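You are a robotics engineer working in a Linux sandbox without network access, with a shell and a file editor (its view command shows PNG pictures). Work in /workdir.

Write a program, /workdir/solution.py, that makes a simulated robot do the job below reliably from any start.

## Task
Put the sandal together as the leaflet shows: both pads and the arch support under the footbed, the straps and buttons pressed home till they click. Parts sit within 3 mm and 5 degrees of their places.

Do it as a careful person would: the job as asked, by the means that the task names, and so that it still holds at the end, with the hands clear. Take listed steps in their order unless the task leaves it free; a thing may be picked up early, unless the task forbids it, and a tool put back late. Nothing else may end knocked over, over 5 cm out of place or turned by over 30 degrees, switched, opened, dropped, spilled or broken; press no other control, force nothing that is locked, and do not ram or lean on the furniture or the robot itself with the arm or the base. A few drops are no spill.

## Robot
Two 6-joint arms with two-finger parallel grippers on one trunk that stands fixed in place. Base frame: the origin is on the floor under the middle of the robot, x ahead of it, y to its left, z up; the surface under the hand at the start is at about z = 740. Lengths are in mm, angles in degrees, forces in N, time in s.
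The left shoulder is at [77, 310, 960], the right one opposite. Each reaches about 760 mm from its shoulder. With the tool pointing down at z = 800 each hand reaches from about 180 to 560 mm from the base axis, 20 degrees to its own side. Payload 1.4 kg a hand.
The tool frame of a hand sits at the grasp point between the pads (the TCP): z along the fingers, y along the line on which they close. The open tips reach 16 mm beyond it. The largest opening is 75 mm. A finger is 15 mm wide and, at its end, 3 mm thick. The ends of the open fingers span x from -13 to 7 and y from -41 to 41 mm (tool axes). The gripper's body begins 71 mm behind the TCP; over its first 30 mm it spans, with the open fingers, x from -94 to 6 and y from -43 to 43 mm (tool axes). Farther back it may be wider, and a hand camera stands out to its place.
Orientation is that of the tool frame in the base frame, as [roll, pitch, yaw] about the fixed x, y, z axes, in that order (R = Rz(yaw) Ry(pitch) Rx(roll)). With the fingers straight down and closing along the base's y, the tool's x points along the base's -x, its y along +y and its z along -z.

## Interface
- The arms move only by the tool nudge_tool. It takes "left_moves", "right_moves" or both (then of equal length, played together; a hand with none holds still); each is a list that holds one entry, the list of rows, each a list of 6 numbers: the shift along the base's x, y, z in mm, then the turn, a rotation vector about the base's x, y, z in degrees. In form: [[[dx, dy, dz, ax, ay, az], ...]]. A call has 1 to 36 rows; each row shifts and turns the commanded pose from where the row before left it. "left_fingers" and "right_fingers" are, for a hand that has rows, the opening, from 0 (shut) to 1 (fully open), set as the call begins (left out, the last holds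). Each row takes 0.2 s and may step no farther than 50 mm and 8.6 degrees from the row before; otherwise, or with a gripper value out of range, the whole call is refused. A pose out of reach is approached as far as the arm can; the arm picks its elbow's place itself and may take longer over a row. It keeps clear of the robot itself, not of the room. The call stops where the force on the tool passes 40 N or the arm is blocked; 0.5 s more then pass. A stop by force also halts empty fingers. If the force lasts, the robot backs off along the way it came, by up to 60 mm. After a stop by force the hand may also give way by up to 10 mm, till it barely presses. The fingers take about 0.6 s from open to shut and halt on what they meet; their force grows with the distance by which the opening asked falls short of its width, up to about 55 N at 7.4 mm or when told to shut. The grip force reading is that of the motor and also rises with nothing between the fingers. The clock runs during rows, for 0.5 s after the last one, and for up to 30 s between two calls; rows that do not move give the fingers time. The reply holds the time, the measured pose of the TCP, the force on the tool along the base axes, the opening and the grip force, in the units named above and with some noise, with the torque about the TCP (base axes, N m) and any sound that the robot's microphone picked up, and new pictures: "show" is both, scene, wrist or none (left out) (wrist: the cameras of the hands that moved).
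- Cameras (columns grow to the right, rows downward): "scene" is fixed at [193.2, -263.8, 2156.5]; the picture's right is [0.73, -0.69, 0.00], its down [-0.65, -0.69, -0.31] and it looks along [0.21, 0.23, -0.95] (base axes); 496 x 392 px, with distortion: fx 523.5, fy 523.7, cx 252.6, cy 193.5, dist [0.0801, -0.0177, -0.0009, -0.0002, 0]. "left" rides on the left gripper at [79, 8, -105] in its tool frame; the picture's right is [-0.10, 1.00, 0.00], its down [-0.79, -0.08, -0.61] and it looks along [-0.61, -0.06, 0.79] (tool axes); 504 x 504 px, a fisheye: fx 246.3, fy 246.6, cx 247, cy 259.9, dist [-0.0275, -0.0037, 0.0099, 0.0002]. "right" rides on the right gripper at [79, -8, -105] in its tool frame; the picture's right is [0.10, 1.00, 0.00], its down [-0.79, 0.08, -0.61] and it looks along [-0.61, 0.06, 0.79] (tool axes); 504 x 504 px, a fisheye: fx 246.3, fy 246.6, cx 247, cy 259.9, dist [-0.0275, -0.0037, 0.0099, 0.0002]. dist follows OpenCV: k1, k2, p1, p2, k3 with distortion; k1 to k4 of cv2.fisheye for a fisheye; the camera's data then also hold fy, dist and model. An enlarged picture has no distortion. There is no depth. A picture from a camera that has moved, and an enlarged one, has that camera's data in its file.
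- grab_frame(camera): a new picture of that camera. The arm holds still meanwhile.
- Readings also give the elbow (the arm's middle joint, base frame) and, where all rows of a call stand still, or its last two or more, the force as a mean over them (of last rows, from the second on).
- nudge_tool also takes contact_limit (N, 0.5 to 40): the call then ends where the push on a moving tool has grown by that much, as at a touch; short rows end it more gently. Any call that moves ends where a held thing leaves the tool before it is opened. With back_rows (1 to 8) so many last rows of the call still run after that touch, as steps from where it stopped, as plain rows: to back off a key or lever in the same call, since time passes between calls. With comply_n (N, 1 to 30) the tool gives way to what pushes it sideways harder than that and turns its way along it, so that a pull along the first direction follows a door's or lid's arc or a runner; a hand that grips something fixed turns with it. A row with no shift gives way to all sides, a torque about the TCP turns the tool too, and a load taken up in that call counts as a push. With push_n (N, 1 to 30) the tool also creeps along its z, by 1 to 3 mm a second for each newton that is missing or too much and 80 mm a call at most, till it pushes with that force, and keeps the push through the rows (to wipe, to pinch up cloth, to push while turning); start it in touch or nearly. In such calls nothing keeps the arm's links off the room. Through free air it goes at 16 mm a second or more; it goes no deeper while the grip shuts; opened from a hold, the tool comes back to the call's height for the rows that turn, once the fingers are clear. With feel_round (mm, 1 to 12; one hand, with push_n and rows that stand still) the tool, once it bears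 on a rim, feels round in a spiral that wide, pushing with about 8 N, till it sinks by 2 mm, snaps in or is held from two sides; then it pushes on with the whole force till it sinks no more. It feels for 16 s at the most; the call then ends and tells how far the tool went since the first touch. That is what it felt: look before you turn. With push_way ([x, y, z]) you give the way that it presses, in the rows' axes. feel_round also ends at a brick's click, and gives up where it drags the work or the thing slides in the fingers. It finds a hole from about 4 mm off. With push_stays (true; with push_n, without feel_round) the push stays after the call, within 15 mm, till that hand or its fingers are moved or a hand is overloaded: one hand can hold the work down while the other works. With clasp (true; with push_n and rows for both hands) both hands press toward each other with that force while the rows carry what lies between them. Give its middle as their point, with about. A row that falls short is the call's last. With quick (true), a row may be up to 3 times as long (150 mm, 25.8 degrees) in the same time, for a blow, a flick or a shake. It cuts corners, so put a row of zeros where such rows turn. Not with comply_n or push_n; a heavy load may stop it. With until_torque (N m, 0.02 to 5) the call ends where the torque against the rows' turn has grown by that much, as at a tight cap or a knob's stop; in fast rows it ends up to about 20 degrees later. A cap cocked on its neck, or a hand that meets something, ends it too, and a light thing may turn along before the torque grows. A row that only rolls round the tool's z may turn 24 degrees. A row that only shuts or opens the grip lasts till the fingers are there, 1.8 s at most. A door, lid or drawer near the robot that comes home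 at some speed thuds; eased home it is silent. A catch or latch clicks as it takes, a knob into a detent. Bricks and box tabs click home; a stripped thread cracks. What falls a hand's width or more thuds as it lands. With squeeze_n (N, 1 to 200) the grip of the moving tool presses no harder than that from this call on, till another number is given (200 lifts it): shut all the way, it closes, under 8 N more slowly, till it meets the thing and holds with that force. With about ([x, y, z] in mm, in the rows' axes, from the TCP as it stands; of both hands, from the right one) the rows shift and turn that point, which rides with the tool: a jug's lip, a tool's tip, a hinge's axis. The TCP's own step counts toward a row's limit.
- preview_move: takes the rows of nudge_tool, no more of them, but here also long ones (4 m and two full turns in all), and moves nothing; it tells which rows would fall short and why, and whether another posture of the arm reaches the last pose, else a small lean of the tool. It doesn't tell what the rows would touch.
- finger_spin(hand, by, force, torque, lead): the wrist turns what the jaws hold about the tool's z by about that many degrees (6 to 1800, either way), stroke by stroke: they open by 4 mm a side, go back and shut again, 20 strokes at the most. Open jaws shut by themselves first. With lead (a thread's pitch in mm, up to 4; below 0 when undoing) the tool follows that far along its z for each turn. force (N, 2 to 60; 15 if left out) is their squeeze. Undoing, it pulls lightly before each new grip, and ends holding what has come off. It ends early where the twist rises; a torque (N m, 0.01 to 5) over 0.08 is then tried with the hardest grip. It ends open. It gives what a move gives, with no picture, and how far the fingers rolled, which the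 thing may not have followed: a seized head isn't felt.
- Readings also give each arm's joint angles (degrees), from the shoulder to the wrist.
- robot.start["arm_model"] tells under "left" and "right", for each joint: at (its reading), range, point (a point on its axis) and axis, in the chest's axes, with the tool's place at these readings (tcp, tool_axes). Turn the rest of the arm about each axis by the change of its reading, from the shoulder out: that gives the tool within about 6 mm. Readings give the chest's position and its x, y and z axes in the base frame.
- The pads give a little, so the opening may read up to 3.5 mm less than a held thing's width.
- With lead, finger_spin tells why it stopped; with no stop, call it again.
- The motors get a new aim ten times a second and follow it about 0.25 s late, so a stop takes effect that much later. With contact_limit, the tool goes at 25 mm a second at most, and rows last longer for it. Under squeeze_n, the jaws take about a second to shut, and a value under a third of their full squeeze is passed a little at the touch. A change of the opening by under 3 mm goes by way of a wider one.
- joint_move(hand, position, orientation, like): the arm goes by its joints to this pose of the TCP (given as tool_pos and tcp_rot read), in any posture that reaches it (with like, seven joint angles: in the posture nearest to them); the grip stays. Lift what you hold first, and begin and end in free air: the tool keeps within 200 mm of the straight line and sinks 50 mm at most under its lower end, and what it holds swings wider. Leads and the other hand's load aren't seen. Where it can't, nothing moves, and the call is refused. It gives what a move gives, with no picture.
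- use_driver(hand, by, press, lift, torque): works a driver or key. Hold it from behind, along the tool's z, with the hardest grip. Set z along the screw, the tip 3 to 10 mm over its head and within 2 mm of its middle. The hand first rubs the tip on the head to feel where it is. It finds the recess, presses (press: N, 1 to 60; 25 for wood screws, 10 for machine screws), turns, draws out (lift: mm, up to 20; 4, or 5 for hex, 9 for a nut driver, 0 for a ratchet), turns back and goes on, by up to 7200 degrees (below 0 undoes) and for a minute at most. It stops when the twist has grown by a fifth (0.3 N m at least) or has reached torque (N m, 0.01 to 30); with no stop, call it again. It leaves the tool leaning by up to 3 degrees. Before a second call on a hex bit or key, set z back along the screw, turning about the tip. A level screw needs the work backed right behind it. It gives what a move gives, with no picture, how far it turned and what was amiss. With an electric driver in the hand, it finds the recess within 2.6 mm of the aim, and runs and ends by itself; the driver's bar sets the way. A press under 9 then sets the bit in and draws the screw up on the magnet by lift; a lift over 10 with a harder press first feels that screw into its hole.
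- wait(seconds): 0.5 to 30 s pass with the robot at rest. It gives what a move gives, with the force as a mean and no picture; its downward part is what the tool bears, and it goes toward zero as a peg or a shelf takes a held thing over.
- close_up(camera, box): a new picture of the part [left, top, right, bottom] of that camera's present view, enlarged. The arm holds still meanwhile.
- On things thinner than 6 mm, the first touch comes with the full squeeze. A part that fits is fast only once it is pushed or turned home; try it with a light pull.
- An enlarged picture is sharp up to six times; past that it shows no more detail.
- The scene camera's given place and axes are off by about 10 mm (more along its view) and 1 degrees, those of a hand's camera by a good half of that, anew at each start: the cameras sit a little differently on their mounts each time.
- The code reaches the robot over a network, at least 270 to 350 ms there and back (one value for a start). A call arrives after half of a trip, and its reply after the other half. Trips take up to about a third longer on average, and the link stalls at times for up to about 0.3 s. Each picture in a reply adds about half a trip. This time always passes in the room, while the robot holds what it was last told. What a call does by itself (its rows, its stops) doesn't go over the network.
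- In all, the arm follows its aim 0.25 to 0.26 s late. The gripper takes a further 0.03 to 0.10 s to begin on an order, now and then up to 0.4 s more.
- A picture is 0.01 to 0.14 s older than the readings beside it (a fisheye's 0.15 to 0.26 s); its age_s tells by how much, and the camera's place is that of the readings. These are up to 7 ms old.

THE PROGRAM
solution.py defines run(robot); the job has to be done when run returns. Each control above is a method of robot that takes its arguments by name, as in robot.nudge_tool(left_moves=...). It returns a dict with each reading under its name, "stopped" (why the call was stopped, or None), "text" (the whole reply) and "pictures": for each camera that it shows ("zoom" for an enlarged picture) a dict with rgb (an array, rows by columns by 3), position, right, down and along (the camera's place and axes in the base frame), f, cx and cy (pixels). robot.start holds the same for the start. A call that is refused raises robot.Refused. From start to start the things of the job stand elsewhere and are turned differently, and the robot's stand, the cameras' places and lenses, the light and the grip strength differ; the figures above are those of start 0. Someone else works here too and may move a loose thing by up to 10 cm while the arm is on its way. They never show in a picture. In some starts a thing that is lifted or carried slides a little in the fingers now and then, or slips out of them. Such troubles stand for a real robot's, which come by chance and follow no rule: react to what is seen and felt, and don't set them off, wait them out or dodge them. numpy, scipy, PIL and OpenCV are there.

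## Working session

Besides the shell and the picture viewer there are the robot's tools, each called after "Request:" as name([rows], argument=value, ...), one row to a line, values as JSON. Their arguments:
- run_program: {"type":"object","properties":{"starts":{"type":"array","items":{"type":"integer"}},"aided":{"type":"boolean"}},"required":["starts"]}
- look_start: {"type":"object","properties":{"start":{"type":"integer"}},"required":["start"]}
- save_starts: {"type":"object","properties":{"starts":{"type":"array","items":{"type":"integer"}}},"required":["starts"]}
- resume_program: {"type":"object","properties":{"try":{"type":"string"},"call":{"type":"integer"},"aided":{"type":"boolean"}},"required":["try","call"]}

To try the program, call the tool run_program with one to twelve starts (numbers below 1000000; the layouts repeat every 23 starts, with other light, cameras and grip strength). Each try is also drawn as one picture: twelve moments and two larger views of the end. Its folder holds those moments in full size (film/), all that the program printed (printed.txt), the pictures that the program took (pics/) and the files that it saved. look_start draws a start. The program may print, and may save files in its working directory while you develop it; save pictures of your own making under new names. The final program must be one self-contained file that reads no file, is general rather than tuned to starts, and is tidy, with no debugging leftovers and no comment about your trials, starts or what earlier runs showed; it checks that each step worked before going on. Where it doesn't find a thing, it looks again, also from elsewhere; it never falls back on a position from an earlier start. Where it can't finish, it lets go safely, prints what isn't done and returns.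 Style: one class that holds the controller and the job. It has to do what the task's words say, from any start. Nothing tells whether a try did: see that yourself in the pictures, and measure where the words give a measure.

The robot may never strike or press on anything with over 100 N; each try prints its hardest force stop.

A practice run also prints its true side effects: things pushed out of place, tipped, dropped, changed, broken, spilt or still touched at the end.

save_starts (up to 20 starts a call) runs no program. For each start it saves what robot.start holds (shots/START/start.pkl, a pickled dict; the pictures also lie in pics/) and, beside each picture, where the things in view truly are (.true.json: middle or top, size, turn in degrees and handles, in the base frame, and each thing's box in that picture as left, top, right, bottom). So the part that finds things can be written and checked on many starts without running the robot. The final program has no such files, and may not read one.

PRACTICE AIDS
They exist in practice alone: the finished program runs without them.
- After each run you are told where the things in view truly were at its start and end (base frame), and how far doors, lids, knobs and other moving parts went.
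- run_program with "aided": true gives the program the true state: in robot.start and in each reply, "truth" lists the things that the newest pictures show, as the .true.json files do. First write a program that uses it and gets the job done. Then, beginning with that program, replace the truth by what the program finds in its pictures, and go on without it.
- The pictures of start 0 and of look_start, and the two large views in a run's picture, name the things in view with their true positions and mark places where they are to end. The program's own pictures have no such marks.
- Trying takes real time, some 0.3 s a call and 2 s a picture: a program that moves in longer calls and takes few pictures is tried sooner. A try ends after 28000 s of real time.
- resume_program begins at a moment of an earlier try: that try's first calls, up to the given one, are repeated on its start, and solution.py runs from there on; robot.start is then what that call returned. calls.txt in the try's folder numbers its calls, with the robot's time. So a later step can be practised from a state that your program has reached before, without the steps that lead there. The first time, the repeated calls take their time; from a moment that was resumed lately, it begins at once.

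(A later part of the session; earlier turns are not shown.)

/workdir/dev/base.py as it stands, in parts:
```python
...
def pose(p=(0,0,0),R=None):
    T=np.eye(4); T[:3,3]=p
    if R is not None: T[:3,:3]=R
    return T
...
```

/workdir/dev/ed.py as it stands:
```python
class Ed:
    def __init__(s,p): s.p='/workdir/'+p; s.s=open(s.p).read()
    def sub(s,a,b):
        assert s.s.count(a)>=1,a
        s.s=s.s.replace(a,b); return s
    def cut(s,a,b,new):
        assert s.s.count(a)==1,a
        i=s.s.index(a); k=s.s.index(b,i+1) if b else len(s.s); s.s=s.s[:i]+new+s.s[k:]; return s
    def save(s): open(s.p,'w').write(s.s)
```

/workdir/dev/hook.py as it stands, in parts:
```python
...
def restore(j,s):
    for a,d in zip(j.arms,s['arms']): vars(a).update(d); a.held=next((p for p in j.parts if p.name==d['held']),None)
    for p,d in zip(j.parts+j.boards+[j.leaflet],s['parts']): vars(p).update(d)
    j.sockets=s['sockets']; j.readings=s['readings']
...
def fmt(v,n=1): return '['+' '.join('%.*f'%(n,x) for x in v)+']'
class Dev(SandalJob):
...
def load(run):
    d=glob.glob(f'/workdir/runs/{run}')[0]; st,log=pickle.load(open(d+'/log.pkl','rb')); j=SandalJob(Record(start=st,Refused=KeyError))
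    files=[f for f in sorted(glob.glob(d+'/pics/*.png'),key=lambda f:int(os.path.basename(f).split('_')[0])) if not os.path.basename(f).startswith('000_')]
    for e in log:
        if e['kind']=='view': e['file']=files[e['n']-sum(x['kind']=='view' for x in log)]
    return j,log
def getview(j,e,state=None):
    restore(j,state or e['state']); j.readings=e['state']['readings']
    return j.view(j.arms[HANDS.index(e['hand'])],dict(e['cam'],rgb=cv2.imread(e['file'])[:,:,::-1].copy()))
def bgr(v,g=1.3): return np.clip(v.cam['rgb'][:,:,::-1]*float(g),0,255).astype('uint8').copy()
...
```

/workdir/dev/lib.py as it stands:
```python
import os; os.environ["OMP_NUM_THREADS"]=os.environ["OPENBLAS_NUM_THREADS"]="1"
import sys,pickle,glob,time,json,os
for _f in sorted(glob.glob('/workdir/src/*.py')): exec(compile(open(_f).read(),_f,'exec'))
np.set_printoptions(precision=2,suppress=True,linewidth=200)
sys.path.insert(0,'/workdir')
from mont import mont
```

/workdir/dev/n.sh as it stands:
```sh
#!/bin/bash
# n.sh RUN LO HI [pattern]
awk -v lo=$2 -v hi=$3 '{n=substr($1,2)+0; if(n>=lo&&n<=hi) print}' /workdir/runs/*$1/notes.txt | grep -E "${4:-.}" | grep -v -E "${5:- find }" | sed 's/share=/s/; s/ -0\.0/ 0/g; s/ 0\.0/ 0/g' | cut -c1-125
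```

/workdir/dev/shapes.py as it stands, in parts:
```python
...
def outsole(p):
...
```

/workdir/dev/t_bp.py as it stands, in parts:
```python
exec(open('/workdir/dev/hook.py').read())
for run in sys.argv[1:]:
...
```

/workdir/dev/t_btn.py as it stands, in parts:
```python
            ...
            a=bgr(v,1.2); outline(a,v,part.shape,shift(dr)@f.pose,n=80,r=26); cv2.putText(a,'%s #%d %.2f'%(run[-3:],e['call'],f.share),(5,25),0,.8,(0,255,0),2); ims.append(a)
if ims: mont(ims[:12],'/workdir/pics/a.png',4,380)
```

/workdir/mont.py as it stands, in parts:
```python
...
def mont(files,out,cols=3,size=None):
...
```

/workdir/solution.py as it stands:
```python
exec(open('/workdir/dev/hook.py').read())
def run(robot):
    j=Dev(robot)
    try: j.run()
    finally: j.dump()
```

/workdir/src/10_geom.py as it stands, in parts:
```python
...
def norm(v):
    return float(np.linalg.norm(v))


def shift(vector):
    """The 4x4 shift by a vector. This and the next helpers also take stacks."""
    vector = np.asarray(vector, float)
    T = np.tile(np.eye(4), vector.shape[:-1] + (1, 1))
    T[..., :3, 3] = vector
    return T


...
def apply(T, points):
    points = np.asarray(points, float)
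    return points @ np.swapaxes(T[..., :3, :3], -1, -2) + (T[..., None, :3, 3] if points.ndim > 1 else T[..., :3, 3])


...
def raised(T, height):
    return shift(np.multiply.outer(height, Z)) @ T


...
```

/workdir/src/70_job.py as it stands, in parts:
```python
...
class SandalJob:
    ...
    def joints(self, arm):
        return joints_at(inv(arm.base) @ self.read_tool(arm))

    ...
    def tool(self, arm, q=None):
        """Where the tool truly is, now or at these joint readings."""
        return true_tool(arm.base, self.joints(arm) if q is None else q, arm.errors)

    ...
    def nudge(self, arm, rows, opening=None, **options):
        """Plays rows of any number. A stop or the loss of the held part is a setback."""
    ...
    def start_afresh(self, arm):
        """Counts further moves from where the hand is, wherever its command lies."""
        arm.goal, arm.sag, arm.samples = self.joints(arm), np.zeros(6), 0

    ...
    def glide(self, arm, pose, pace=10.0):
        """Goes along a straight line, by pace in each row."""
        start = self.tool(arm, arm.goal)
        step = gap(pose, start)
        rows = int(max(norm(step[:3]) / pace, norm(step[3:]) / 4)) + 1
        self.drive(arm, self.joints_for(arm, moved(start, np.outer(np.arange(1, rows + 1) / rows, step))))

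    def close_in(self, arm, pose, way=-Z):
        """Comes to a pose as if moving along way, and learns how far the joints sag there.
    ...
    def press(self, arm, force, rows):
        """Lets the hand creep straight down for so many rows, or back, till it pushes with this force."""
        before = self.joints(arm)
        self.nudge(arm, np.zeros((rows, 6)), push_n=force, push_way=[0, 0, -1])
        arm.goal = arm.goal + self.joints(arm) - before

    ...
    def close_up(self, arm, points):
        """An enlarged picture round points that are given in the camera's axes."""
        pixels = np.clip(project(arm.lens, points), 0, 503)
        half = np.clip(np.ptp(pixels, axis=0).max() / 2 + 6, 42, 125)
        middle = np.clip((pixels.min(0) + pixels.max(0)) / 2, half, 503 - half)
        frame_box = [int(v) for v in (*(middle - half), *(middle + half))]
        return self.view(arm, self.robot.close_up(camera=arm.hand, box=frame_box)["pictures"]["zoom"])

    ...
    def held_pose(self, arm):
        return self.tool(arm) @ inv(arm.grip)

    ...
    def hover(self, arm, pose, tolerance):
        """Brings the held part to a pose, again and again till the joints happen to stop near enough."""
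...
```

Request:
run_program(starts=[208,209,211,216,217,219,227,229], aided=true)

```text
start 208: the program ran to its end; ended at 991 s after 378 calls; force stops 0; side effects: none; picture: runs/024_start208/film.png
truly, at the start (base frame, mm): sandal outsole middle [542.0, -188.0, 749.0], turned -102.0 degrees; heel pad middle [270.0, -112.0, 747.0], turned -152.0 degrees; ball pad middle [319.0, 10.0, 756.0], turned -40.0 degrees; arch support middle [404.0, -99.0, 747.0], turned 15.0 degrees; footbed middle [368.0, 226.0, 758.0], turned -5.0 degrees; instep strap middle [442.0, -660.0, 757.0], turned 118.0 degrees; middle strap middle [367.0, -549.0, 785.0], turned -2.0 degrees; toe strap middle [293.0, -242.0, 766.0], turned 137.0 degrees; strap button middle [262.0, -544.0, 755.0], turned 29.0 degrees; strap button middle [221.0, -572.0, 746.0], turned -179.0 degrees; footbed board middle [444.0, 126.0, 744.0], turned -84.0 degrees; strap board middle [395.0, -517.0, 750.0], turned -88.0 degrees
truly, at the end (base frame, mm): sandal outsole middle [542.0, -188.0, 749.0], turned -102.0 degrees; heel pad middle [561.0, -100.0, 753.0], turned 120.0 degrees; ball pad middle [319.0, 10.0, 756.0], turned -40.0 degrees; arch support middle [404.0, -99.0, 747.0], turned 15.0 degrees; footbed middle [368.0, 226.0, 758.0], turned -5.0 degrees; instep strap middle [442.0, -660.0, 757.0], turned 118.0 degrees; middle strap middle [367.0, -549.0, 785.0], turned -2.0 degrees; toe strap middle [293.0, -242.0, 766.0], turned 137.0 degrees; strap button middle [262.0, -544.0, 755.0], turned 29.0 degrees; strap button middle [221.0, -572.0, 746.0], turned -179.0 degrees; strap board middle [395.0, -517.0, 750.0], turned -88.0 degrees; footbed board middle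 [444.0, 126.0, 744.0], turned -84.0 degrees
Setback: no hand reaches the arch support.
Setback: no hand reaches the arch support.
Setback: no hand reaches the arch support.
Setback: no hand reaches the arch support.
Setback: no hand reaches the arch support.
Setback: no hand reaches the arch support.
Setback: no hand reaches the arch support.
Setback: no hand reaches the arch support.
Not done: arch support, ball pad, footbed, toe strap, middle strap, instep strap, button of the middle strap, button of the instep strap

start 209: the program ran to its end; ended at 1601 s after 668 calls; force stops 0; side effects: none; picture: runs/024_start209/film.png
truly, at the start (base frame, mm): sandal outsole middle [596.0, -181.0, 749.0], turned 89.0 degrees; heel pad middle [328.0, 105.0, 747.0], turned -107.0 degrees; ball pad middle [418.0, -162.0, 747.0], turned 119.0 degrees; arch support middle [486.0, 276.0, 753.0], turned 92.0 degrees; footbed middle [530.0, 96.0, 758.0], turned 162.0 degrees; instep strap middle [344.0, -347.0, 783.0], turned -101.0 degrees; middle strap middle [331.0, -243.0, 776.0], turned -8.0 degrees; toe strap middle [683.0, -422.0, 766.0], turned 136.0 degrees; strap button middle [400.0, -241.0, 746.0], turned 159.0 degrees; strap button middle [521.0, -355.0, 746.0], turned 3.0 degrees; footbed board middle [529.0, 118.0, 744.0], turned -87.0 degrees; strap board middle [497.0, -535.0, 750.0], turned -93.0 degrees
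truly, at the end (base frame, mm): sandal outsole middle [525.0, -170.0, 749.0], turned -59.0 degrees; heel pad middle [479.0, -94.0, 753.0], turned -168.0 degrees; ball pad middle [554.0, -219.0, 753.0], turned 28.0 degrees; arch support middle [509.0, -160.0, 753.0], turned -59.0 degrees; footbed middle [479.0, 143.0, 758.0], turned -127.0 degrees; instep strap middle [344.0, -347.0, 783.0], turned -101.0 degrees; middle strap middle [331.0, -243.0, 776.0], turned -8.0 degrees; toe strap middle [683.0, -422.0, 766.0], turned 136.0 degrees; strap button middle [400.0, -241.0, 746.0], turned 159.0 degrees; strap button middle [521.0, -355.0, 746.0], turned 3.0 degrees; strap board middle [497.0, -535.0, 750.0], turned -93.0 degrees; footbed board middle [529.0, 118.0, 744.0], turned -87.0 degrees
Setback: the outsole is not where it was seen.
Setback: the outsole is not where it was seen.
Setback: the outsole is not where it was seen.
Setback: the outsole is not where it was seen.
Setback: the outsole is not where it was seen.
Setback: the outsole is not where it was seen.
Setback: the outsole is not where it was seen.
Setback: the outsole is not where it was seen.
Not done: footbed, toe strap, middle strap, instep strap, button of the middle strap, button of the instep strap

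start 211: the program ran to its end; ended at 1038 s after 398 calls; force stops 0; side effects: none; picture: runs/024_start211/film.png
truly, at the start (base frame, mm): sandal outsole middle [463.0, -162.0, 749.0], turned -12.0 degrees; heel pad middle [429.0, 2.0, 747.0], turned 74.0 degrees; ball pad middle [390.0, 355.0, 754.0], turned 42.0 degrees; arch support middle [318.0, 111.0, 756.0], turned 96.0 degrees; footbed middle [499.0, 234.0, 758.0], turned -86.0 degrees; instep strap middle [258.0, -226.0, 783.0], turned -147.0 degrees; middle strap middle [310.0, -381.0, 760.0], turned -30.0 degrees; toe strap middle [523.0, -492.0, 771.0], turned -17.0 degrees; strap button middle [291.0, -544.0, 755.0], turned 178.0 degrees; strap button middle [424.0, -487.0, 755.0], turned -58.0 degrees; footbed board middle [388.0, 208.0, 744.0], turned -90.0 degrees; strap board middle [388.0, -412.0, 750.0], turned -90.0 degrees
truly, at the end (base frame, mm): sandal outsole middle [353.0, -102.0, 749.0], turned 121.0 degrees; heel pad middle [398.0, -179.0, 753.0], turned -137.0 degrees; ball pad middle [390.0, 355.0, 754.0], turned 42.0 degrees; arch support middle [318.0, 111.0, 756.0], turned 96.0 degrees; footbed middle [499.0, 234.0, 758.0], turned -86.0 degrees; instep strap middle [258.0, -226.0, 783.0], turned -147.0 degrees; middle strap middle [310.0, -381.0, 760.0], turned -30.0 degrees; toe strap middle [523.0, -492.0, 771.0], turned -17.0 degrees; strap button middle [291.0, -544.0, 755.0], turned 178.0 degrees; strap button middle [424.0, -487.0, 755.0], turned -58.0 degrees; strap board middle [388.0, -412.0, 750.0], turned -90.0 degrees; footbed board middle [388.0, 208.0, 744.0], turned -90.0 degrees
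Setback: no hand reaches the arch support.
Setback: no hand reaches the arch support.
Setback: no hand reaches the arch support.
Setback: no hand reaches the arch support.
Setback: no hand reaches the arch support.
Setback: no hand reaches the arch support.
Setback: no hand reaches the arch support.
Setback: no hand reaches the arch support.
Not done: arch support, ball pad, footbed, toe strap, middle strap, instep strap, button of the middle strap, button of the instep strap

start 216: the program ran to its end; ended at 940 s after 436 calls; force stops 0; side effects: none; picture: runs/024_start216/film.png
truly, at the start (base frame, mm): sandal outsole middle [482.0, -126.0, 749.0], turned 91.0 degrees; heel pad middle [334.0, 4.0, 747.0], turned -15.0 degrees; ball pad middle [448.0, 449.0, 747.0], turned 84.0 degrees; arch support middle [487.0, 59.0, 754.0], turned -127.0 degrees; footbed middle [635.0, 178.0, 757.0], turned -106.0 degrees; instep strap middle [683.0, -321.0, 783.0], turned -144.0 degrees; middle strap middle [526.0, -545.0, 780.0], turned 140.0 degrees; toe strap middle [652.0, -163.0, 766.0], turned 50.0 degrees; strap button middle [557.0, -461.0, 755.0], turned 57.0 degrees; strap button middle [434.0, -402.0, 755.0], turned 155.0 degrees; strap board middle [507.0, -415.0, 750.0], turned -91.0 degrees; footbed board middle [488.0, 208.0, 744.0], turned -90.0 degrees
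truly, at the end (base frame, mm): sandal outsole middle [472.0, -128.0, 749.0], turned 46.0 degrees; heel pad middle [410.0, -192.0, 753.0], turned 65.0 degrees; ball pad middle [511.0, -85.0, 753.0], turned 36.0 degrees; arch support middle [466.0, -145.0, 753.0], turned -133.0 degrees; footbed middle [472.0, -127.0, 761.0], turned 46.0 degrees; instep strap middle [474.0, -136.0, 792.0], turned -134.0 degrees; middle strap middle [500.0, -100.0, 785.0], turned 46.0 degrees; toe strap middle [528.0, -66.0, 776.0], turned 46.0 degrees; strap button middle [474.0, -136.0, 836.0], turned 110.0 degrees; strap button middle [500.0, -100.0, 822.0], turned -82.0 degrees; footbed board middle [488.0, 208.0, 744.0], turned -90.0 degrees; strap board middle [507.0, -415.0, 750.0], turned -91.0 degrees
Setback: the outsole is not where it was seen.
Setback: the footbed has slipped out of the left hand.
The sandal is put together.

start 217: the program ran to its end; ended at 974 s after 383 calls; force stops 0; side effects: none; picture: runs/024_start217/film.png
truly, at the start (base frame, mm): sandal outsole middle [386.0, -260.0, 749.0], turned -42.0 degrees; heel pad middle [433.0, -66.0, 756.0], turned -162.0 degrees; ball pad middle [424.0, 55.0, 756.0], turned 10.0 degrees; arch support middle [563.0, -237.0, 747.0], turned -171.0 degrees; footbed middle [627.0, -49.0, 758.0], turned 95.0 degrees; instep strap middle [114.0, -503.0, 792.0], turned -136.0 degrees; middle strap middle [291.0, -80.0, 776.0], turned 126.0 degrees; toe strap middle [326.0, -550.0, 751.0], turned -29.0 degrees; strap button middle [284.0, -361.0, 746.0], turned 39.0 degrees; strap button middle [187.0, -192.0, 746.0], turned -41.0 degrees; sandal leaflet middle [579.0, -489.0, 873.0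], turned -134.0 degrees; strap board middle [116.0, -427.0, 750.0], turned -132.0 degrees
truly, at the end (base frame, mm): sandal outsole middle [386.0, -260.0, 749.0], turned -42.0 degrees; heel pad middle [320.0, -201.0, 753.0], turned 154.0 degrees; ball pad middle [424.0, 55.0, 756.0], turned 10.0 degrees; arch support middle [563.0, -237.0, 747.0], turned -171.0 degrees; footbed middle [627.0, -49.0, 758.0], turned 95.0 degrees; instep strap middle [114.0, -503.0, 792.0], turned -136.0 degrees; middle strap middle [291.0, -80.0, 776.0], turned 126.0 degrees; toe strap middle [326.0, -550.0, 751.0], turned -29.0 degrees; strap button middle [284.0, -361.0, 746.0], turned 39.0 degrees; strap button middle [187.0, -192.0, 746.0], turned -41.0 degrees; strap board middle [116.0, -427.0, 750.0], turned -132.0 degrees; sandal leaflet middle [579.0, -489.0, 873.0], turned -134.0 degrees
Setback: no hand reaches the arch support.
Setback: no hand reaches the arch support.
Setback: no hand reaches the arch support.
Setback: no hand reaches the arch support.
Setback: no hand reaches the arch support.
Setback: no hand reaches the arch support.
Setback: no hand reaches the arch support.
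Setback: no hand reaches the arch support.
Not done: arch support, ball pad, footbed, toe strap, middle strap, instep strap, button of the middle strap, button of the instep strap

start 219: the program ran to its end; ended at 1457 s after 641 calls; force stops 0; side effects: none; picture: runs/024_start219/film.png
truly, at the start (base frame, mm): sandal outsole middle [630.0, -1.0, 749.0], turned 92.0 degrees; heel pad middle [406.0, -9.0, 747.0], turned -123.0 degrees; ball pad middle [400.0, 385.0, 756.0], turned 113.0 degrees; arch support middle [360.0, 462.0, 755.0], turned 109.0 degrees; footbed middle [534.0, 347.0, 758.0], turned 100.0 degrees; instep strap middle [449.0, -465.0, 783.0], turned -94.0 degrees; middle strap middle [457.0, -379.0, 785.0], turned 80.0 degrees; toe strap middle [439.0, -260.0, 775.0], turned -168.0 degrees; strap button middle [531.0, 79.0, 746.0], turned -78.0 degrees; strap button middle [520.0, -324.0, 755.0], turned -16.0 degrees; strap board middle [483.0, -314.0, 750.0], turned -91.0 degrees; footbed board middle [517.0, 355.0, 744.0], turned -75.0 degrees
truly, at the end (base frame, mm): sandal outsole middle [372.0, -400.0, 761.0], turned -179.0 degrees; footbed middle [370.0, -401.0, 772.0], turned -180.0 degrees; instep strap middle [373.0, -393.0, 804.0], turned -179.0 degrees; middle strap middle [329.0, -400.0, 793.0], turned -179.0 degrees; toe strap middle [286.0, -403.0, 780.0], turned -179.0 degrees; strap button middle [386.0, 52.0, 746.0], turned 7.0 degrees; strap button middle [520.0, -324.0, 755.0], turned -16.0 degrees; strap board middle [483.0, -314.0, 750.0], turned -91.0 degrees; footbed board middle [517.0, 355.0, 744.0], turned -75.0 degrees
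Setback: the outsole is not where it was seen.
Setback: the outsole is not where it was seen.
Setback: the outsole is not where it was seen.
Setback: the button of the middle strap does not go into its place.
Setback: the right hand does not get where it should.
Setback: the instep strap has come loose.
Setback: the middle strap does not sit in its place.
Setback: the outsole is not where it was seen.
Not done: instep strap, button of the middle strap, button of the instep strap

start 227: the program ran to its end; ended at 1410 s after 581 calls; force stops 0; side effects: none; picture: runs/024_start227/film.png
truly, at the start (base frame, mm): sandal outsole middle [446.0, -59.0, 749.0], turned -78.0 degrees; heel pad middle [288.0, -27.0, 747.0], turned -165.0 degrees; ball pad middle [446.0, 306.0, 756.0], turned 116.0 degrees; arch support middle [474.0, 227.0, 751.0], turned 96.0 degrees; footbed middle [345.0, 303.0, 758.0], turned 93.0 degrees; instep strap middle [255.0, -410.0, 792.0], turned -36.0 degrees; middle strap middle [506.0, -272.0, 776.0], turned 166.0 degrees; toe strap middle [268.0, -236.0, 771.0], turned -39.0 degrees; strap button middle [485.0, -392.0, 751.0], turned 127.0 degrees; strap button middle [190.0, -383.0, 751.0], turned -17.0 degrees; footbed board middle [320.0, 303.0, 744.0], turned -90.0 degrees; strap board middle [338.0, -362.0, 750.0], turned -90.0 degrees; sandal leaflet middle [660.0, -33.0, 873.0], turned -87.0 degrees
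truly, at the end (base frame, mm): sandal outsole middle [446.0, -59.0, 749.0], turned -78.0 degrees; footbed middle [447.0, -59.0, 761.0], turned -78.0 degrees; instep strap middle [438.0, -57.0, 792.0], turned -79.0 degrees; middle strap middle [453.0, -99.0, 785.0], turned 102.0 degrees; toe strap middle [465.0, -141.0, 776.0], turned -79.0 degrees; strap button middle [485.0, -392.0, 751.0], turned 127.0 degrees; strap button middle [190.0, -383.0, 751.0], turned -17.0 degrees; footbed board middle [319.0, 302.0, 744.0], turned -90.0 degrees; strap board middle [338.0, -362.0, 750.0], turned -90.0 degrees
Setback: the button of the middle strap is not where it was seen.
Setback: the button of the middle strap is not where it was seen.
Setback: the button of the middle strap is not where it was seen.
Setback: the button of the middle strap is not where it was seen.
Setback: the button of the middle strap is not where it was seen.
Setback: the button of the middle strap is not where it was seen.
Setback: the button of the middle strap is not where it was seen.
Setback: the button of the middle strap is not where it was seen.
Not done: button of the middle strap, button of the instep strap

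start 229: the program ran to its end; ended at 1042 s after 408 calls; force stops 0; side effects: none; picture: runs/024_start229/film.png
truly, at the start (base frame, mm): sandal outsole middle [540.0, -53.0, 749.0], turned -91.0 degrees; heel pad middle [350.0, -38.0, 747.0], turned -163.0 degrees; ball pad middle [336.0, 46.0, 747.0], turned 151.0 degrees; arch support middle [410.0, 182.0, 756.0], turned 102.0 degrees; footbed middle [580.0, 252.0, 758.0], turned 61.0 degrees; instep strap middle [344.0, -386.0, 792.0], turned 175.0 degrees; middle strap middle [453.0, -440.0, 785.0], turned -161.0 degrees; toe strap middle [364.0, -237.0, 771.0], turned 20.0 degrees; strap button middle [428.0, -533.0, 746.0], turned 174.0 degrees; strap button middle [586.0, -373.0, 751.0], turned 51.0 degrees; strap board middle [438.0, -362.0, 750.0], turned -90.0 degrees; footbed board middle [467.0, 266.0, 744.0], turned -99.0 degrees
truly, at the end (base frame, mm): sandal outsole middle [463.0, -56.0, 749.0], turned -75.0 degrees; heel pad middle [439.0, 30.0, 757.0], turned -133.0 degrees; ball pad middle [336.0, 46.0, 747.0], turned 151.0 degrees; arch support middle [410.0, 182.0, 756.0], turned 102.0 degrees; footbed middle [580.0, 252.0, 758.0], turned 61.0 degrees; instep strap middle [344.0, -386.0, 792.0], turned 175.0 degrees; middle strap middle [453.0, -440.0, 785.0], turned -161.0 degrees; toe strap middle [364.0, -237.0, 771.0], turned 20.0 degrees; strap button middle [428.0, -533.0, 746.0], turned 174.0 degrees; strap button middle [586.0, -373.0, 751.0], turned 51.0 degrees; strap board middle [438.0, -362.0, 750.0], turned -90.0 degrees; footbed board middle [467.0, 266.0, 744.0], turned -99.0 degrees
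Setback: no hand reaches the arch support.
Setback: no hand reaches the arch support.
Setback: no hand reaches the arch support.
Setback: no hand reaches the arch support.
Setback: no hand reaches the arch support.
Setback: no hand reaches the arch support.
Setback: no hand reaches the arch support.
Setback: no hand reaches the arch support.
Not done: arch support, ball pad, footbed, toe strap, middle strap, instep strap, button of the middle strap, button of the instep strap
```

```bash
cd /workdir && dev/n.sh 024_start208 40 125 | tail -22; echo; dev/n.sh 024_start229 40 150 | tail -32
```

```text
#48 heel locate d[0.9 0.2 -2.5 -1.2 6.8 1.7] tilt 0 s0.99
#48 heel plan  hand=1 k=8 cost=1.27 ease=0.00 skew=0.00
#51 heel pregrasp d[-0.6 -0.8 -0.8 0.5 0 -0.4] tilt 1 s0.97
#55 heel closed w 32.3 off=[-0.5  0.4 -0.1 -0.1  0.2  0.3] opening=43.98
#57 heel grip [0.2 0.4 -0.4 0.1 0.5 -0.3] s1.00
#57 heel place  place=0 goals=1 cost=1.27
#61 heel grip [0.1 -0.1 -0.1 -0.1 0.3 0] s0.89
#61 heel aim [-1.7 1.5 -0.4 -0.3 0.6 0] s0.95
#64 heel grip [-0.0 0 0 0 -0.2 0.2] s0.86
#64 heel aim [-0.5 2.1 0.2 -0.1 0.5 -0.1] s0.94
#66 heel ready [0.2 0.2 9.6 -0.1 -0.1 0] F[-0 -0 2]
#67 heel touch [-0.7 -0.2 -0.9 -0.2 0.1 0] F[0 -0 14]
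#70 heel check  off=0.74 s1.00 work=0.93
#74 arch locate d[2.5 2.2 -4.5 117.3 27.9 -3.0] tilt 179 s0.99
#74 arch plan  hand=0 k=0 cost=inf ease=inf skew=20.21
#109 outs survey 
#109 outs work [474 -228 740] cost=29.23 stay=35.85
#113 outs locate d[1.5 0.3 0 -0.1 -0.6 -0.2] tilt 0 s0.91
#113 heel check  off=0.53 s1.00 work=0.89
#113 heel check  off=0.69 s1.00 work=0.98
#117 arch locate d[3.3 2.4 -4.7 116.6 27.5 -1.6] tilt 180 s0.99
#117 arch plan  hand=0 k=0 cost=inf ease=inf skew=20.21

#51 outs closed w 68.2 off=[-0.1 -0.2  0.2  0.2 -0.1 -0.2] opening=75.00
#53 outs grip [0.4 0.2 -0.4 -0.3 0.1 0] s0.86
#53 outs place  place=0 goals=60 cost=16.59
#56 outs grip [0.0 0.1 0 0 -0.2 0] s0.85
#58 outs down [-0.1 0.1 -0.3 0 -0.2 -0.1] F[-5 -4 8]
#64 outs locate d[-0.3 0.5 1.1 0.2 0.3 0.1] tilt 0 s0.96
#68 heel locate d[1.5 0.1 -0.8 0.5 -1.4 -0.9] tilt 0 s0.99
#68 heel plan  hand=0 k=5 cost=0.00 ease=0.00 skew=0.00
#72 heel pregrasp d[0.8 0.3 0.2 0.4 0.3 0] tilt 1 s0.99
#76 heel closed w 32.4 off=[-0.  -0.6  0.2 -0.2  0.2  0.2] opening=43.98
#78 heel grip [-0.3 0.1 0.9 -0.1 -0.1 0] s0.89
#78 heel place  place=0 goals=1 cost=0.00
#82 heel grip [0.0 0 0.2 0 -0.3 -0.1] s0.85
#82 heel aim [0.2 0 0.2 0.1 0.5 -0.3] s0.71
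#85 heel grip [-0.0 0 0.3 0.1 -0.5 -0.1] s0.85
#85 heel aim [0.6 -0.6 0.4 0 0.4 0.1] s0.86
#87 heel ready [-0.1 0.4 9.3 -0.1 -0.1 -0.1] F[-2 1 2]
#88 heel touch [-1.2 0.2 1.8 -0.3 0.2 0.2] F[1 0 11]
#92 heel grip [1.7 -0.1 0.6 -0.1 -5.5 -0.4] s0.93
#92 heel aim [-0.7 -0.3 1.2 0.3 0.5 0.2] s0.79
#96 heel ready [-0.2 0 9.3 0.1 0.2 -0.2] F[-3 3 2]
#97 heel touch [-0.6 -1.3 0.3 -0.8 0.5 0.2] F[3 -0 10]
#100 heel check  off=1.73 s1.00 work=0.71
#104 arch locate d[1.3 1.9 -4.5 -26.8 108.3 3.5] tilt 179 s0.99
#104 arch plan  hand=0 k=0 cost=inf ease=inf skew=20.21
#138 outs survey 
#138 outs work [450 -60 740] cost=16.05 stay=16.06
#142 outs locate d[1.8 0 -1.1 -0.1 -1.0 -0.2] tilt 0 s0.92
#142 heel check  off=2.01 s0.85 work=0.91
#142 heel check  off=0.73 s0.92 work=0.96
#147 arch locate d[1.1 1.8 -3.4 -31.5 102.2 6.9] tilt 179 s1.00
#147 arch plan  hand=0 k=0 cost=inf ease=inf skew=20.21
```

```bash
cd /workdir && cat > dev/t_tr.py <<'E'
exec(open('/workdir/dev/hook.py').read())
run,key,lo,hi=sys.argv[1:5]; j,log=load(run); last=None
for x in log:
    if x['kind']=='call' and int(lo)<=x['call']<=int(hi):
        t=[(t['centre'],t['yaw'],t['tilt']) for t in x['reply'].get('truth') or [] if key in t['name'] and 'board' not in t['name']]
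        if t and t!=last: print(x['call'],x['by'][-3:-1],t); last=t
E
python dev/t_tr.py 024_start229 heel 76 150
cat > dev/t_v.py <<'E'
exec(open('/workdir/dev/hook.py').read())
ims=[]
for spec in sys.argv[1:]:
    run,calls=spec.split(':'); j,log=load(run)
    for c in map(int,calls.split(',')):
        e=[x for x in log if x['kind']=='view' and x['call']<=c][-1]; v=getview(j,e); a=bgr(v,1.8); cv2.putText(a,'%s #%d'%(run[-3:],e['call']),(5,25),0,.8,(0,255,0),2); ims.append(a)
mont(ims,'/workdir/pics/a.png',min(len(ims),3 if len(ims)<7 else 4),400)
E
python dev/t_v.py 024_start229:82,85,92,100,141,142
```

```text
76 ['pick', 'set_fingers'] [([349.0, -39.0, 747.0], -163.0, 0)]
77 ['glide', 'drive'] [([349.0, -39.0, 781.0], -163.0, 0)]
78 ['pick', 'look_at'] [([348.0, -38.0, 781.0], -163.0, 0)]
79 ['follow_route', 'drive'] [([440.0, 32.0, 785.0], -133.0, 1)]
80 ['close_in', 'drive'] [([439.0, 32.0, 777.0], -133.0, 1)]
81 ['seat', 'aim'] [([439.0, 31.0, 777.0], -133.0, 1)]
82 ['seat', 'aim'] [([439.0, 30.0, 777.0], -133.0, 1)]
83 ['close_in', 'drive'] [([439.0, 31.0, 767.0], -133.0, 0)]
84 ['seat', 'aim'] [([440.0, 30.0, 767.0], -133.0, 0)]
86 ['close_in', 'drive'] [([440.0, 30.0, 765.0], -133.0, 1)]
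87 ['close_in', 'drive'] [([439.0, 31.0, 765.0], -133.0, 0)]
88 ['seat', 'press'] [([439.0, 30.0, 758.0], -133.0, 1)]
89 ['glide', 'drive'] [([438.0, 31.0, 767.0], -133.0, 1)]
90 ['close_in', 'drive'] [([439.0, 30.0, 761.0], -133.0, 0)]
91 ['seat', 'aim'] [([440.0, 30.0, 760.0], -133.0, 0)]
92 ['seat', 'aim'] [([441.0, 29.0, 759.0], -133.0, 0)]
93 ['close_in', 'drive'] [([441.0, 30.0, 766.0], -133.0, 6)]
94 ['close_in', 'drive'] [([437.0, 32.0, 766.0], -133.0, 6)]
95 ['close_in', 'drive'] [([437.0, 31.0, 766.0], -133.0, 6)]
96 ['close_in', 'drive'] [([438.0, 31.0, 766.0], -133.0, 6)]
97 ['seat', 'press'] [([438.0, 30.0, 758.0], -133.0, 7)]
98 ['withdraw', 'set_fingers'] [([439.0, 30.0, 757.0], -133.0, 15)]
```

View /workdir/pics/a.png

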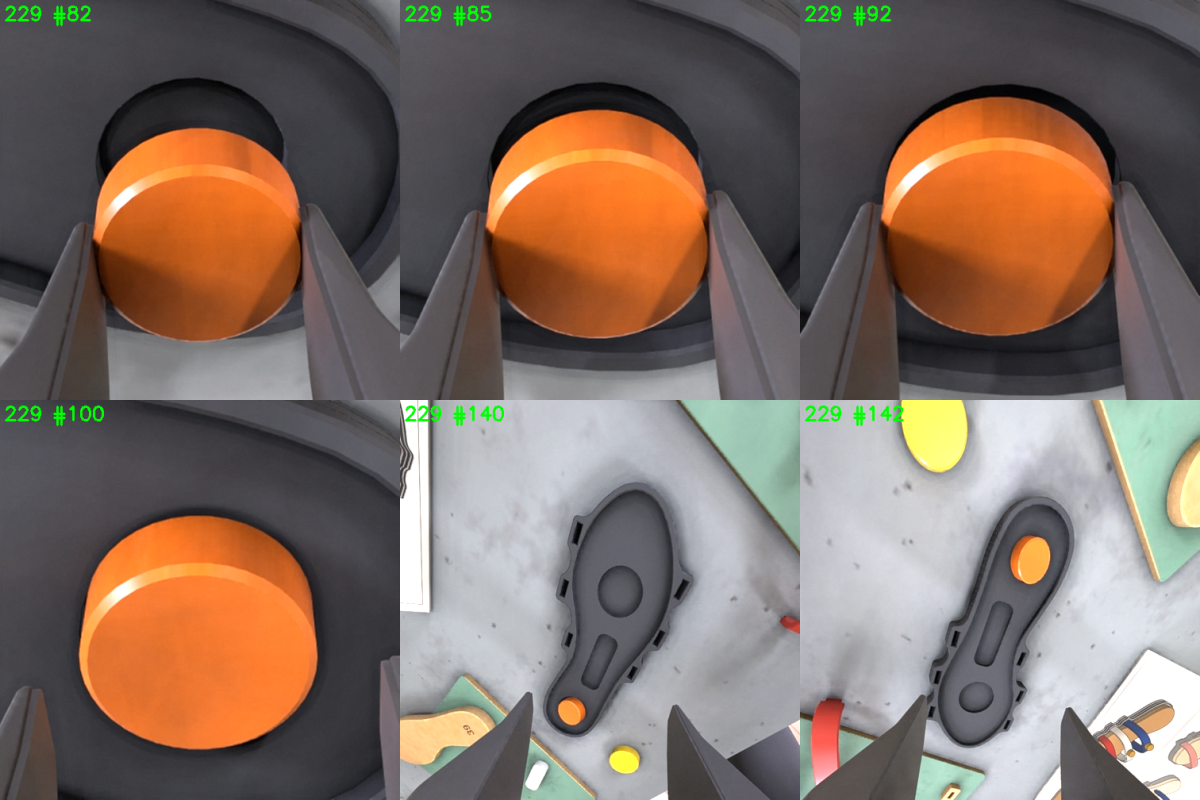

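```bash
cd /workdir && cat > dev/t_dz.py <<'E'
exec(open('/workdir/dev/hook.py').read())
SE={'heel':753,'arch':753,'ball':753,'foot':760.5,'toe ':776,'midd':785,'inst':792,'bmid':822,'bins':836}
R={}
for d in sorted(sum((glob.glob('/workdir/runs/'+r) for r in sys.argv[1:]),[])):
    run=os.path.basename(d); j,log=load(run); calls={x['call']:x for x in log if x['kind']=='call'}
    for e in log:
        if e['kind'] in('aim','touch'):
            restore(j,e['state']); arm=next(a for a in j.arms if a.held); part=arm.held
            if j.outsole.pose[2,3]>742: continue
            k='b'+part.name[14:17] if 'button' in part.name else part.name[:4]
            seat=e['found']['pose']@part.seat if e['kind']=='aim' else e['found']['pose']
            H=j.held_pose(arm); tr=[t for t in calls[e['call']]['reply'].get('truth') or [] if ('button' if k[0]=='b' and k!='ball' else k) in t['name'] and 'board' not in t['name']]
            if not tr or e['found'].get('share',1)<0.5: continue
            t=min(tr,key=lambda t:norm(t['centre']-apply(H,part.middle)))
            if t['tilt']>4: continue
            R.setdefault((k,e['kind']),[]).append((run[-3:],(apply(H,part.middle)-apply(seat,part.middle))[2]-(t['centre'][2]-SE[k]),t['centre'][2]-SE[k]))
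for k,v in R.items():
    a=np.array([x[1] for x in v]); print(k,len(a),'mean %.1f sd %.1f min %.1f max %.1f'%(a.mean(),a.std(),a.min(),a.max()),'' if k[1]=='aim' else 'true heights '+fmt([x[2] for x in v],0))
E
python dev/t_dz.py '021*' '022*' '024*'
```

```text
('heel', 'aim') 49 mean -0.6 sd 0.8 min -2.0 max 2.1 
('heel', 'touch') 20 mean -2.3 sd 1.0 min -4.3 max -0.4 true heights [1 2 0 2 1 4 1 0 2 0 1 1 0 1 0 0 1 0 0 5]
('arch', 'aim') 33 mean -1.2 sd 0.5 min -2.8 max -0.3 
('arch', 'touch') 22 mean -1.5 sd 2.4 min -4.2 max 6.9 true heights [0 0 5 5 2 2 1 0 6 6 6 1 3 0 1 4 0 1 1 1 5 1]
('ball', 'aim') 32 mean -0.1 sd 0.7 min -2.2 max 1.5 
('ball', 'touch') 17 mean -2.2 sd 0.9 min -4.3 max -0.5 true heights [1 3 0 5 2 1 5 3 5 3 2 1 1 0 1 2 1]
('foot', 'aim') 14 mean 0.0 sd 1.1 min -0.9 max 2.6 
('foot', 'touch') 11 mean -1.8 sd 1.4 min -3.8 max 0.9 true heights [6 2 0 2 2 4 4 2 2 2 2]
('toe ', 'aim') 27 mean -0.6 sd 0.5 min -1.7 max 0.1 
('toe ', 'touch') 13 mean -2.6 sd 0.6 min -3.7 max -1.8 true heights [0 8 0 8 0 0 8 0 0 0 8 0 0]
('midd', 'aim') 20 mean -0.5 sd 0.6 min -1.5 max 1.2 
('midd', 'touch') 9 mean -1.9 sd 0.4 min -2.4 max -0.9 true heights [0 0 0 0 0 0 0 0 0]
('inst', 'aim') 24 mean -0.8 sd 0.3 min -1.6 max 0.1 
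('inst', 'touch') 11 mean -2.3 sd 0.5 min -3.3 max -1.5 true heights [0 0 1 9 8 4 0 1 0 0 0]
('bmid', 'aim') 17 mean 0.6 sd 0.8 min -0.7 max 2.0 
('bmid', 'touch') 8 mean -0.9 sd 1.4 min -3.2 max 1.1 true heights [0 0 0 6 0 0 8 10]
('bins', 'aim') 12 mean -0.9 sd 2.8 min -9.9 max 1.3 
('bins', 'touch') 4 mean -0.5 sd 0.9 min -2.1 max 0.2 true heights [0 0 0 0]
```

```bash
cd /workdir && cat runs/023_start173/solution.py; grep -l feel_round runs/*/solution.py | head; sed -n '86,90p' runs/024_start229/calls.txt | cut -c1-200
```

```text
exec(open('/workdir/dev/hook.py').read())
def run(robot):
    _,log=load('022_start173'); st=pickle.load(open('/workdir/runs/022_start173/log.pkl','rb'))[0]
    cur=robot.start; robot.start=st; j=Dev(robot)
    i,e=next((i,e) for i,e in enumerate(log) if e['kind']=='hooked'); restore(j,e['state']); arm=next(a for a in j.arms if not a.parked)
    P=[x for x in log[:i] if x['kind']=='pregrasp'][-1]['found']['pose']; way=unit(e['found']['way']); T0=j.tool(arm)
    for d in (10,16,20,24,28,32,36,42,48,54):
        j.glide(arm,shift(way*d)@T0,3)
        r=robot.close_up(camera=arm.hand,box=[150,150,350,350]); T=inv(P)@j.tool(arm)
        print(d,fmt(apply(T,(0,0,16))),j.readings[arm.hand+'_force'],[(t['centre'],t['yaw'],t['tilt']) for t in r['truth'] if 'outsole' in t['name']])
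86 204.6 s nudge_tool
87 206.0 s nudge_tool
88 208.3 s nudge_tool
89 210.0 s nudge_tool
90 211.4 s nudge_tool
```

```bash
cd /workdir && cat > dev/x_feel.py <<'E'
exec(open('/workdir/dev/hook.py').read())
def run(robot):
    RUN,CALL=open('/workdir/dev/x_arg.txt').read().split()[:2]
    _,log=load(RUN); st=pickle.load(open('/workdir/runs/%s/log.pkl'%RUN,'rb'))[0]
    robot.start=st; j=Dev(robot)
    e=next(e for e in log if e['kind']=='ready' and e['call']==int(CALL)); restore(j,e['state']); arm=next(a for a in j.arms if a.held); part=arm.held
    seat=e['found']['pose']; fold=inv(j.outsole.pose@part.seat)@seat; fold=part.folds[np.argmax([np.trace(f.T@fold) for f in part.folds])]; work=seat@inv(part.seat@fold)
    def tr():
        r=robot.close_up(camera=arm.hand,box=[150,150,350,350])
        return ' '.join('%s %s t%d'%(t['name'][:4],fmt(t['centre'],0),t['tilt']) for t in r['truth'] if 'outsole' in t['name'] or part.name[:4] in t['name'])
    for n,off in enumerate([(0,0),(2,0),(0,2),(-2,0),(0,-2)]*2):
        over=lambda h:shift((*off,0))@raised(work@part.seat@fold,part.entry+h)
        j.glide(arm,over(12)@arm.grip,5); j.close_in(arm,over(8)@arm.grip); work=j.aim(arm,work,(6,4,3,2,1.5,1,.7)); j.hover(arm,over(4),part.tolerance)
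        rel=lambda:fmt(gap(j.held_pose(arm),work@part.seat@fold)[:3])
        j.press(arm,8,7); print(off,'press',rel(),tr()); before=j.joints(arm); t=j.readings['time']
        if n<5:
            j.nudge(arm,np.zeros((3,6)),push_n=8,push_way=[0,0,-1],feel_round=4); txt=[l for l in j.readings['text'].split('\n') if 'fe' in l or 'felt' in l]
        else:
            a=np.linspace(0,4*np.pi,21); P=np.c_[np.cos(a),np.sin(a),np.zeros((21,4))]*np.r_[np.linspace(0,3.5,7),[3.5]*11,2.3,1.2,0][:,None]
            j.nudge(arm,np.diff(P,axis=0),push_n=6,push_way=[0,0,-1]); txt=''
        arm.goal=arm.goal+j.joints(arm)-before
        print('    after',rel(),tr(),'%.0fs'%(j.readings['time']-t),txt,j.readings.get('heard') or '')
        j.glide(arm,raised(j.tool(arm),14),5)
E
echo "024_start229 87" > dev/x_arg.txt; cp dev/x_feel.py solution.py
```

```text
(no output)
```

Request:
resume_program(try="024_start229", call=87, aided=true)

```text
start 229: the program crashed; ended at 299 s after 39 calls; force stops 0; side effects: sa base is still touched; sa heel is still touched; picture: runs/025_start229/film.png
truly, at the start (base frame, mm): sandal outsole middle [540.0, -53.0, 749.0], turned -91.0 degrees; heel pad middle [350.0, -38.0, 747.0], turned -163.0 degrees; ball pad middle [336.0, 46.0, 747.0], turned 151.0 degrees; arch support middle [410.0, 182.0, 756.0], turned 102.0 degrees; footbed middle [580.0, 252.0, 758.0], turned 61.0 degrees; instep strap middle [344.0, -386.0, 792.0], turned 175.0 degrees; middle strap middle [453.0, -440.0, 785.0], turned -161.0 degrees; toe strap middle [364.0, -237.0, 771.0], turned 20.0 degrees; strap button middle [428.0, -533.0, 746.0], turned 174.0 degrees; strap button middle [586.0, -373.0, 751.0], turned 51.0 degrees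; strap board middle [438.0, -362.0, 750.0], turned -90.0 degrees; footbed board middle [467.0, 266.0, 744.0], turned -99.0 degrees
truly, at the end (base frame, mm): sandal outsole middle [464.0, -55.0, 750.0], turned -75.0 degrees; heel pad middle [441.0, 31.0, 753.0], turned -133.0 degrees; ball pad middle [336.0, 46.0, 747.0], turned 151.0 degrees; arch support middle [410.0, 182.0, 756.0], turned 102.0 degrees; footbed middle [580.0, 252.0, 758.0], turned 61.0 degrees; instep strap middle [344.0, -386.0, 792.0], turned 175.0 degrees; middle strap middle [453.0, -440.0, 785.0], turned -161.0 degrees; toe strap middle [364.0, -237.0, 771.0], turned 20.0 degrees; strap button middle [428.0, -533.0, 746.0], turned 174.0 degrees; strap button middle [586.0, -373.0, 751.0], turned 51.0 degrees; footbed board middle [467.0, 266.0, 744.0], turned -99.0 degrees; strap board middle [438.0, -362.0, 750.0], turned -90.0 degrees; sandal leaflet middle [787.0, -126.0, 873.0], turned -77.0 degrees
(0, 0) press [-0.5 -0.4 -3.8] sand [463 -56 750] t0 heel [439 30 753] t1
    after [-0.5 -0.4 -4.2] sand [463 -56 750] t0 heel [439 30 753] t0 18s [] 
(2, 0) press [0.6 0.2 -3.5] sand [463 -56 750] t0 heel [440 30 753] t0
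    after [0.9 0.6 -3.7] sand [463 -56 750] t0 heel [440 30 753] t1 18s [] 
(0, 2) press [0.4 2.2 2.4] sand [464 -55 750] t0 heel [441 33 759] t0
Traceback (most recent call last):
  File "solution.py", line 17, in run
    j.nudge(arm,np.zeros((3,6)),push_n=8,push_way=[0,0,-1],feel_round=4); txt=[l for l in j.readings['text'].split('\n') if 'fe' in l or 'felt' in l]
    ~~~~~~~^^^^^^^^^^^^^^^^^^^^^^^^^^^^^^^^^^^^^^^^^^^^^^^^^^^^^^^^^^^^^
  File "/workdir/src/70_job.py", line 74, in nudge
    raise RuntimeError(self.readings["stopped"])
RuntimeError: stopped in row 3 (left hand): it sank and bears again, or is held from two sides; the commanded pose is now the measured one
```

```bash
cd /workdir && python - <<'E'
exec(open('/workdir/dev/ed.py').read())
e=Ed('dev/x_feel.py')
e.cut("            j.nudge(arm,np.zeros((3,6))","        else:","""            try: j.nudge(arm,np.zeros((3,6)),push_n=8,push_way=[0,0,-1],feel_round=4); txt=''
            except RuntimeError as x: txt=str(x)[26:70]; j.start_afresh(arm); before=j.joints(arm)
            if n==0: print([l for l in j.readings['text'].split('\\n') if not l.startswith(('left_','right_','chest','time'))][:4])
""")
e.sub("[(0,0),(2,0),(0,2),(-2,0),(0,-2)]*2","[(0,2.5),(3,0),(-2.5,0),(0,-2.5),(-2,-2)]*2").save()
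E
cp dev/x_feel.py solution.py
```

```text
(no output)
```

Request:
resume_program(try="024_start229", call=87, aided=true)

```text
start 229: the program ran to its end; ended at 473 s after 136 calls; force stops 0; side effects: sa heel is still touched; picture: runs/026_start229/film.png
truly, at the start (base frame, mm): sandal outsole middle [540.0, -53.0, 749.0], turned -91.0 degrees; heel pad middle [350.0, -38.0, 747.0], turned -163.0 degrees; ball pad middle [336.0, 46.0, 747.0], turned 151.0 degrees; arch support middle [410.0, 182.0, 756.0], turned 102.0 degrees; footbed middle [580.0, 252.0, 758.0], turned 61.0 degrees; instep strap middle [344.0, -386.0, 792.0], turned 175.0 degrees; middle strap middle [453.0, -440.0, 785.0], turned -161.0 degrees; toe strap middle [364.0, -237.0, 771.0], turned 20.0 degrees; strap button middle [428.0, -533.0, 746.0], turned 174.0 degrees; strap button middle [586.0, -373.0, 751.0], turned 51.0 degrees; strap board middle [438.0, -362.0, 750.0], turned -90.0 degrees; footbed board middle [467.0, 266.0, 744.0], turned -99.0 degrees
truly, at the end (base frame, mm): sandal outsole middle [463.0, -56.0, 749.0], turned -74.0 degrees; heel pad middle [432.0, 29.0, 767.0], turned -133.0 degrees; ball pad middle [336.0, 46.0, 747.0], turned 151.0 degrees; arch support middle [410.0, 182.0, 756.0], turned 102.0 degrees; footbed middle [580.0, 252.0, 758.0], turned 61.0 degrees; instep strap middle [344.0, -386.0, 792.0], turned 175.0 degrees; middle strap middle [453.0, -440.0, 785.0], turned -161.0 degrees; toe strap middle [364.0, -237.0, 771.0], turned 20.0 degrees; strap button middle [428.0, -533.0, 746.0], turned 174.0 degrees; strap button middle [586.0, -373.0, 751.0], turned 51.0 degrees; footbed board middle [467.0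, 266.0, 744.0], turned -99.0 degrees; strap board middle [438.0, -362.0, 750.0], turned -90.0 degrees; sandal leaflet middle [787.0, -126.0, 873.0], turned -77.0 degrees
(0, 2.5) press [-0.9 2.4 1.5] sand [463 -56 750] t0 heel [439 33 759] t1
["left joints allow a turn about the tool's z of: [180.0, -60.0]", 'the left tool went since the first touch: [2.4, -2.6, -5.4]', 'stopped in row 3 (left hand): it sank and bears again, or is held from two sides; the commanded pose is now the measured one']
    after [1.3 -0.4 -2.7] sand [463 -56 749] t0 heel [441 30 753] t2 12s d): it sank and bears again, or is held from 
(3, 0) press [2.0 -1.1 1.3] sand [463 -56 750] t0 heel [442 29 759] t1
    after [2.1 -0.8 1.4] sand [463 -56 749] t0 heel [441 28 759] t1 18s  
(-2.5, 0) press [-2.2 0.0 2.7] sand [463 -56 750] t0 heel [438 30 759] t0
    after [-1.8 0.4 1.9] sand [463 -56 750] t0 heel [437 30 758] t5 18s  
(0, -2.5) press [-0.4 -2.1 2.0] sand [463 -56 749] t0 heel [440 28 759] t0
    after [0.3 -1.8 2.2] sand [463 -56 749] t0 heel [439 27 759] t3 18s  
(-2, -2) press [-1.9 -1.8 3.0] sand [463 -56 750] t0 heel [437 28 759] t1
    after [-1.9 -2.0 2.7] sand [463 -56 750] t0 heel [437 27 758] t4 18s  
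(0, 2.5) press [0.5 1.3 -1.5] sand [463 -56 749] t0 heel [439 31 753] t0
    after [-0.2 0.9 -2.3] sand [463 -56 750] t0 heel [439 30 753] t0 5s  
(3, 0) press [2.1 0.8 2.1] sand [463 -56 750] t0 heel [442 31 759] t0
    after [2.0 -0.1 2.4] sand [463 -56 750] t0 heel [441 30 759] t1 5s  
(-2.5, 0) press [-2.6 0.1 2.7] sand [463 -56 750] t0 heel [436 30 759] t1
    after [-3.0 -0.2 3.0] sand [463 -56 750] t0 heel [436 30 759] t1 5s  
(0, -2.5) press [-0.5 -2.4 2.4] sand [463 -56 749] t0 heel [438 28 759] t1
    after [-0.7 -2.9 2.8] sand [463 -56 749] t0 heel [437 28 759] t1 5s  
(-2, -2) press [-2.5 -1.9 0.1] sand [463 -56 750] t0 heel [435 29 759] t1
    after [-2.6 -2.4 1.2] sand [463 -56 750] t0 heel [434 29 759] t2 5s
```

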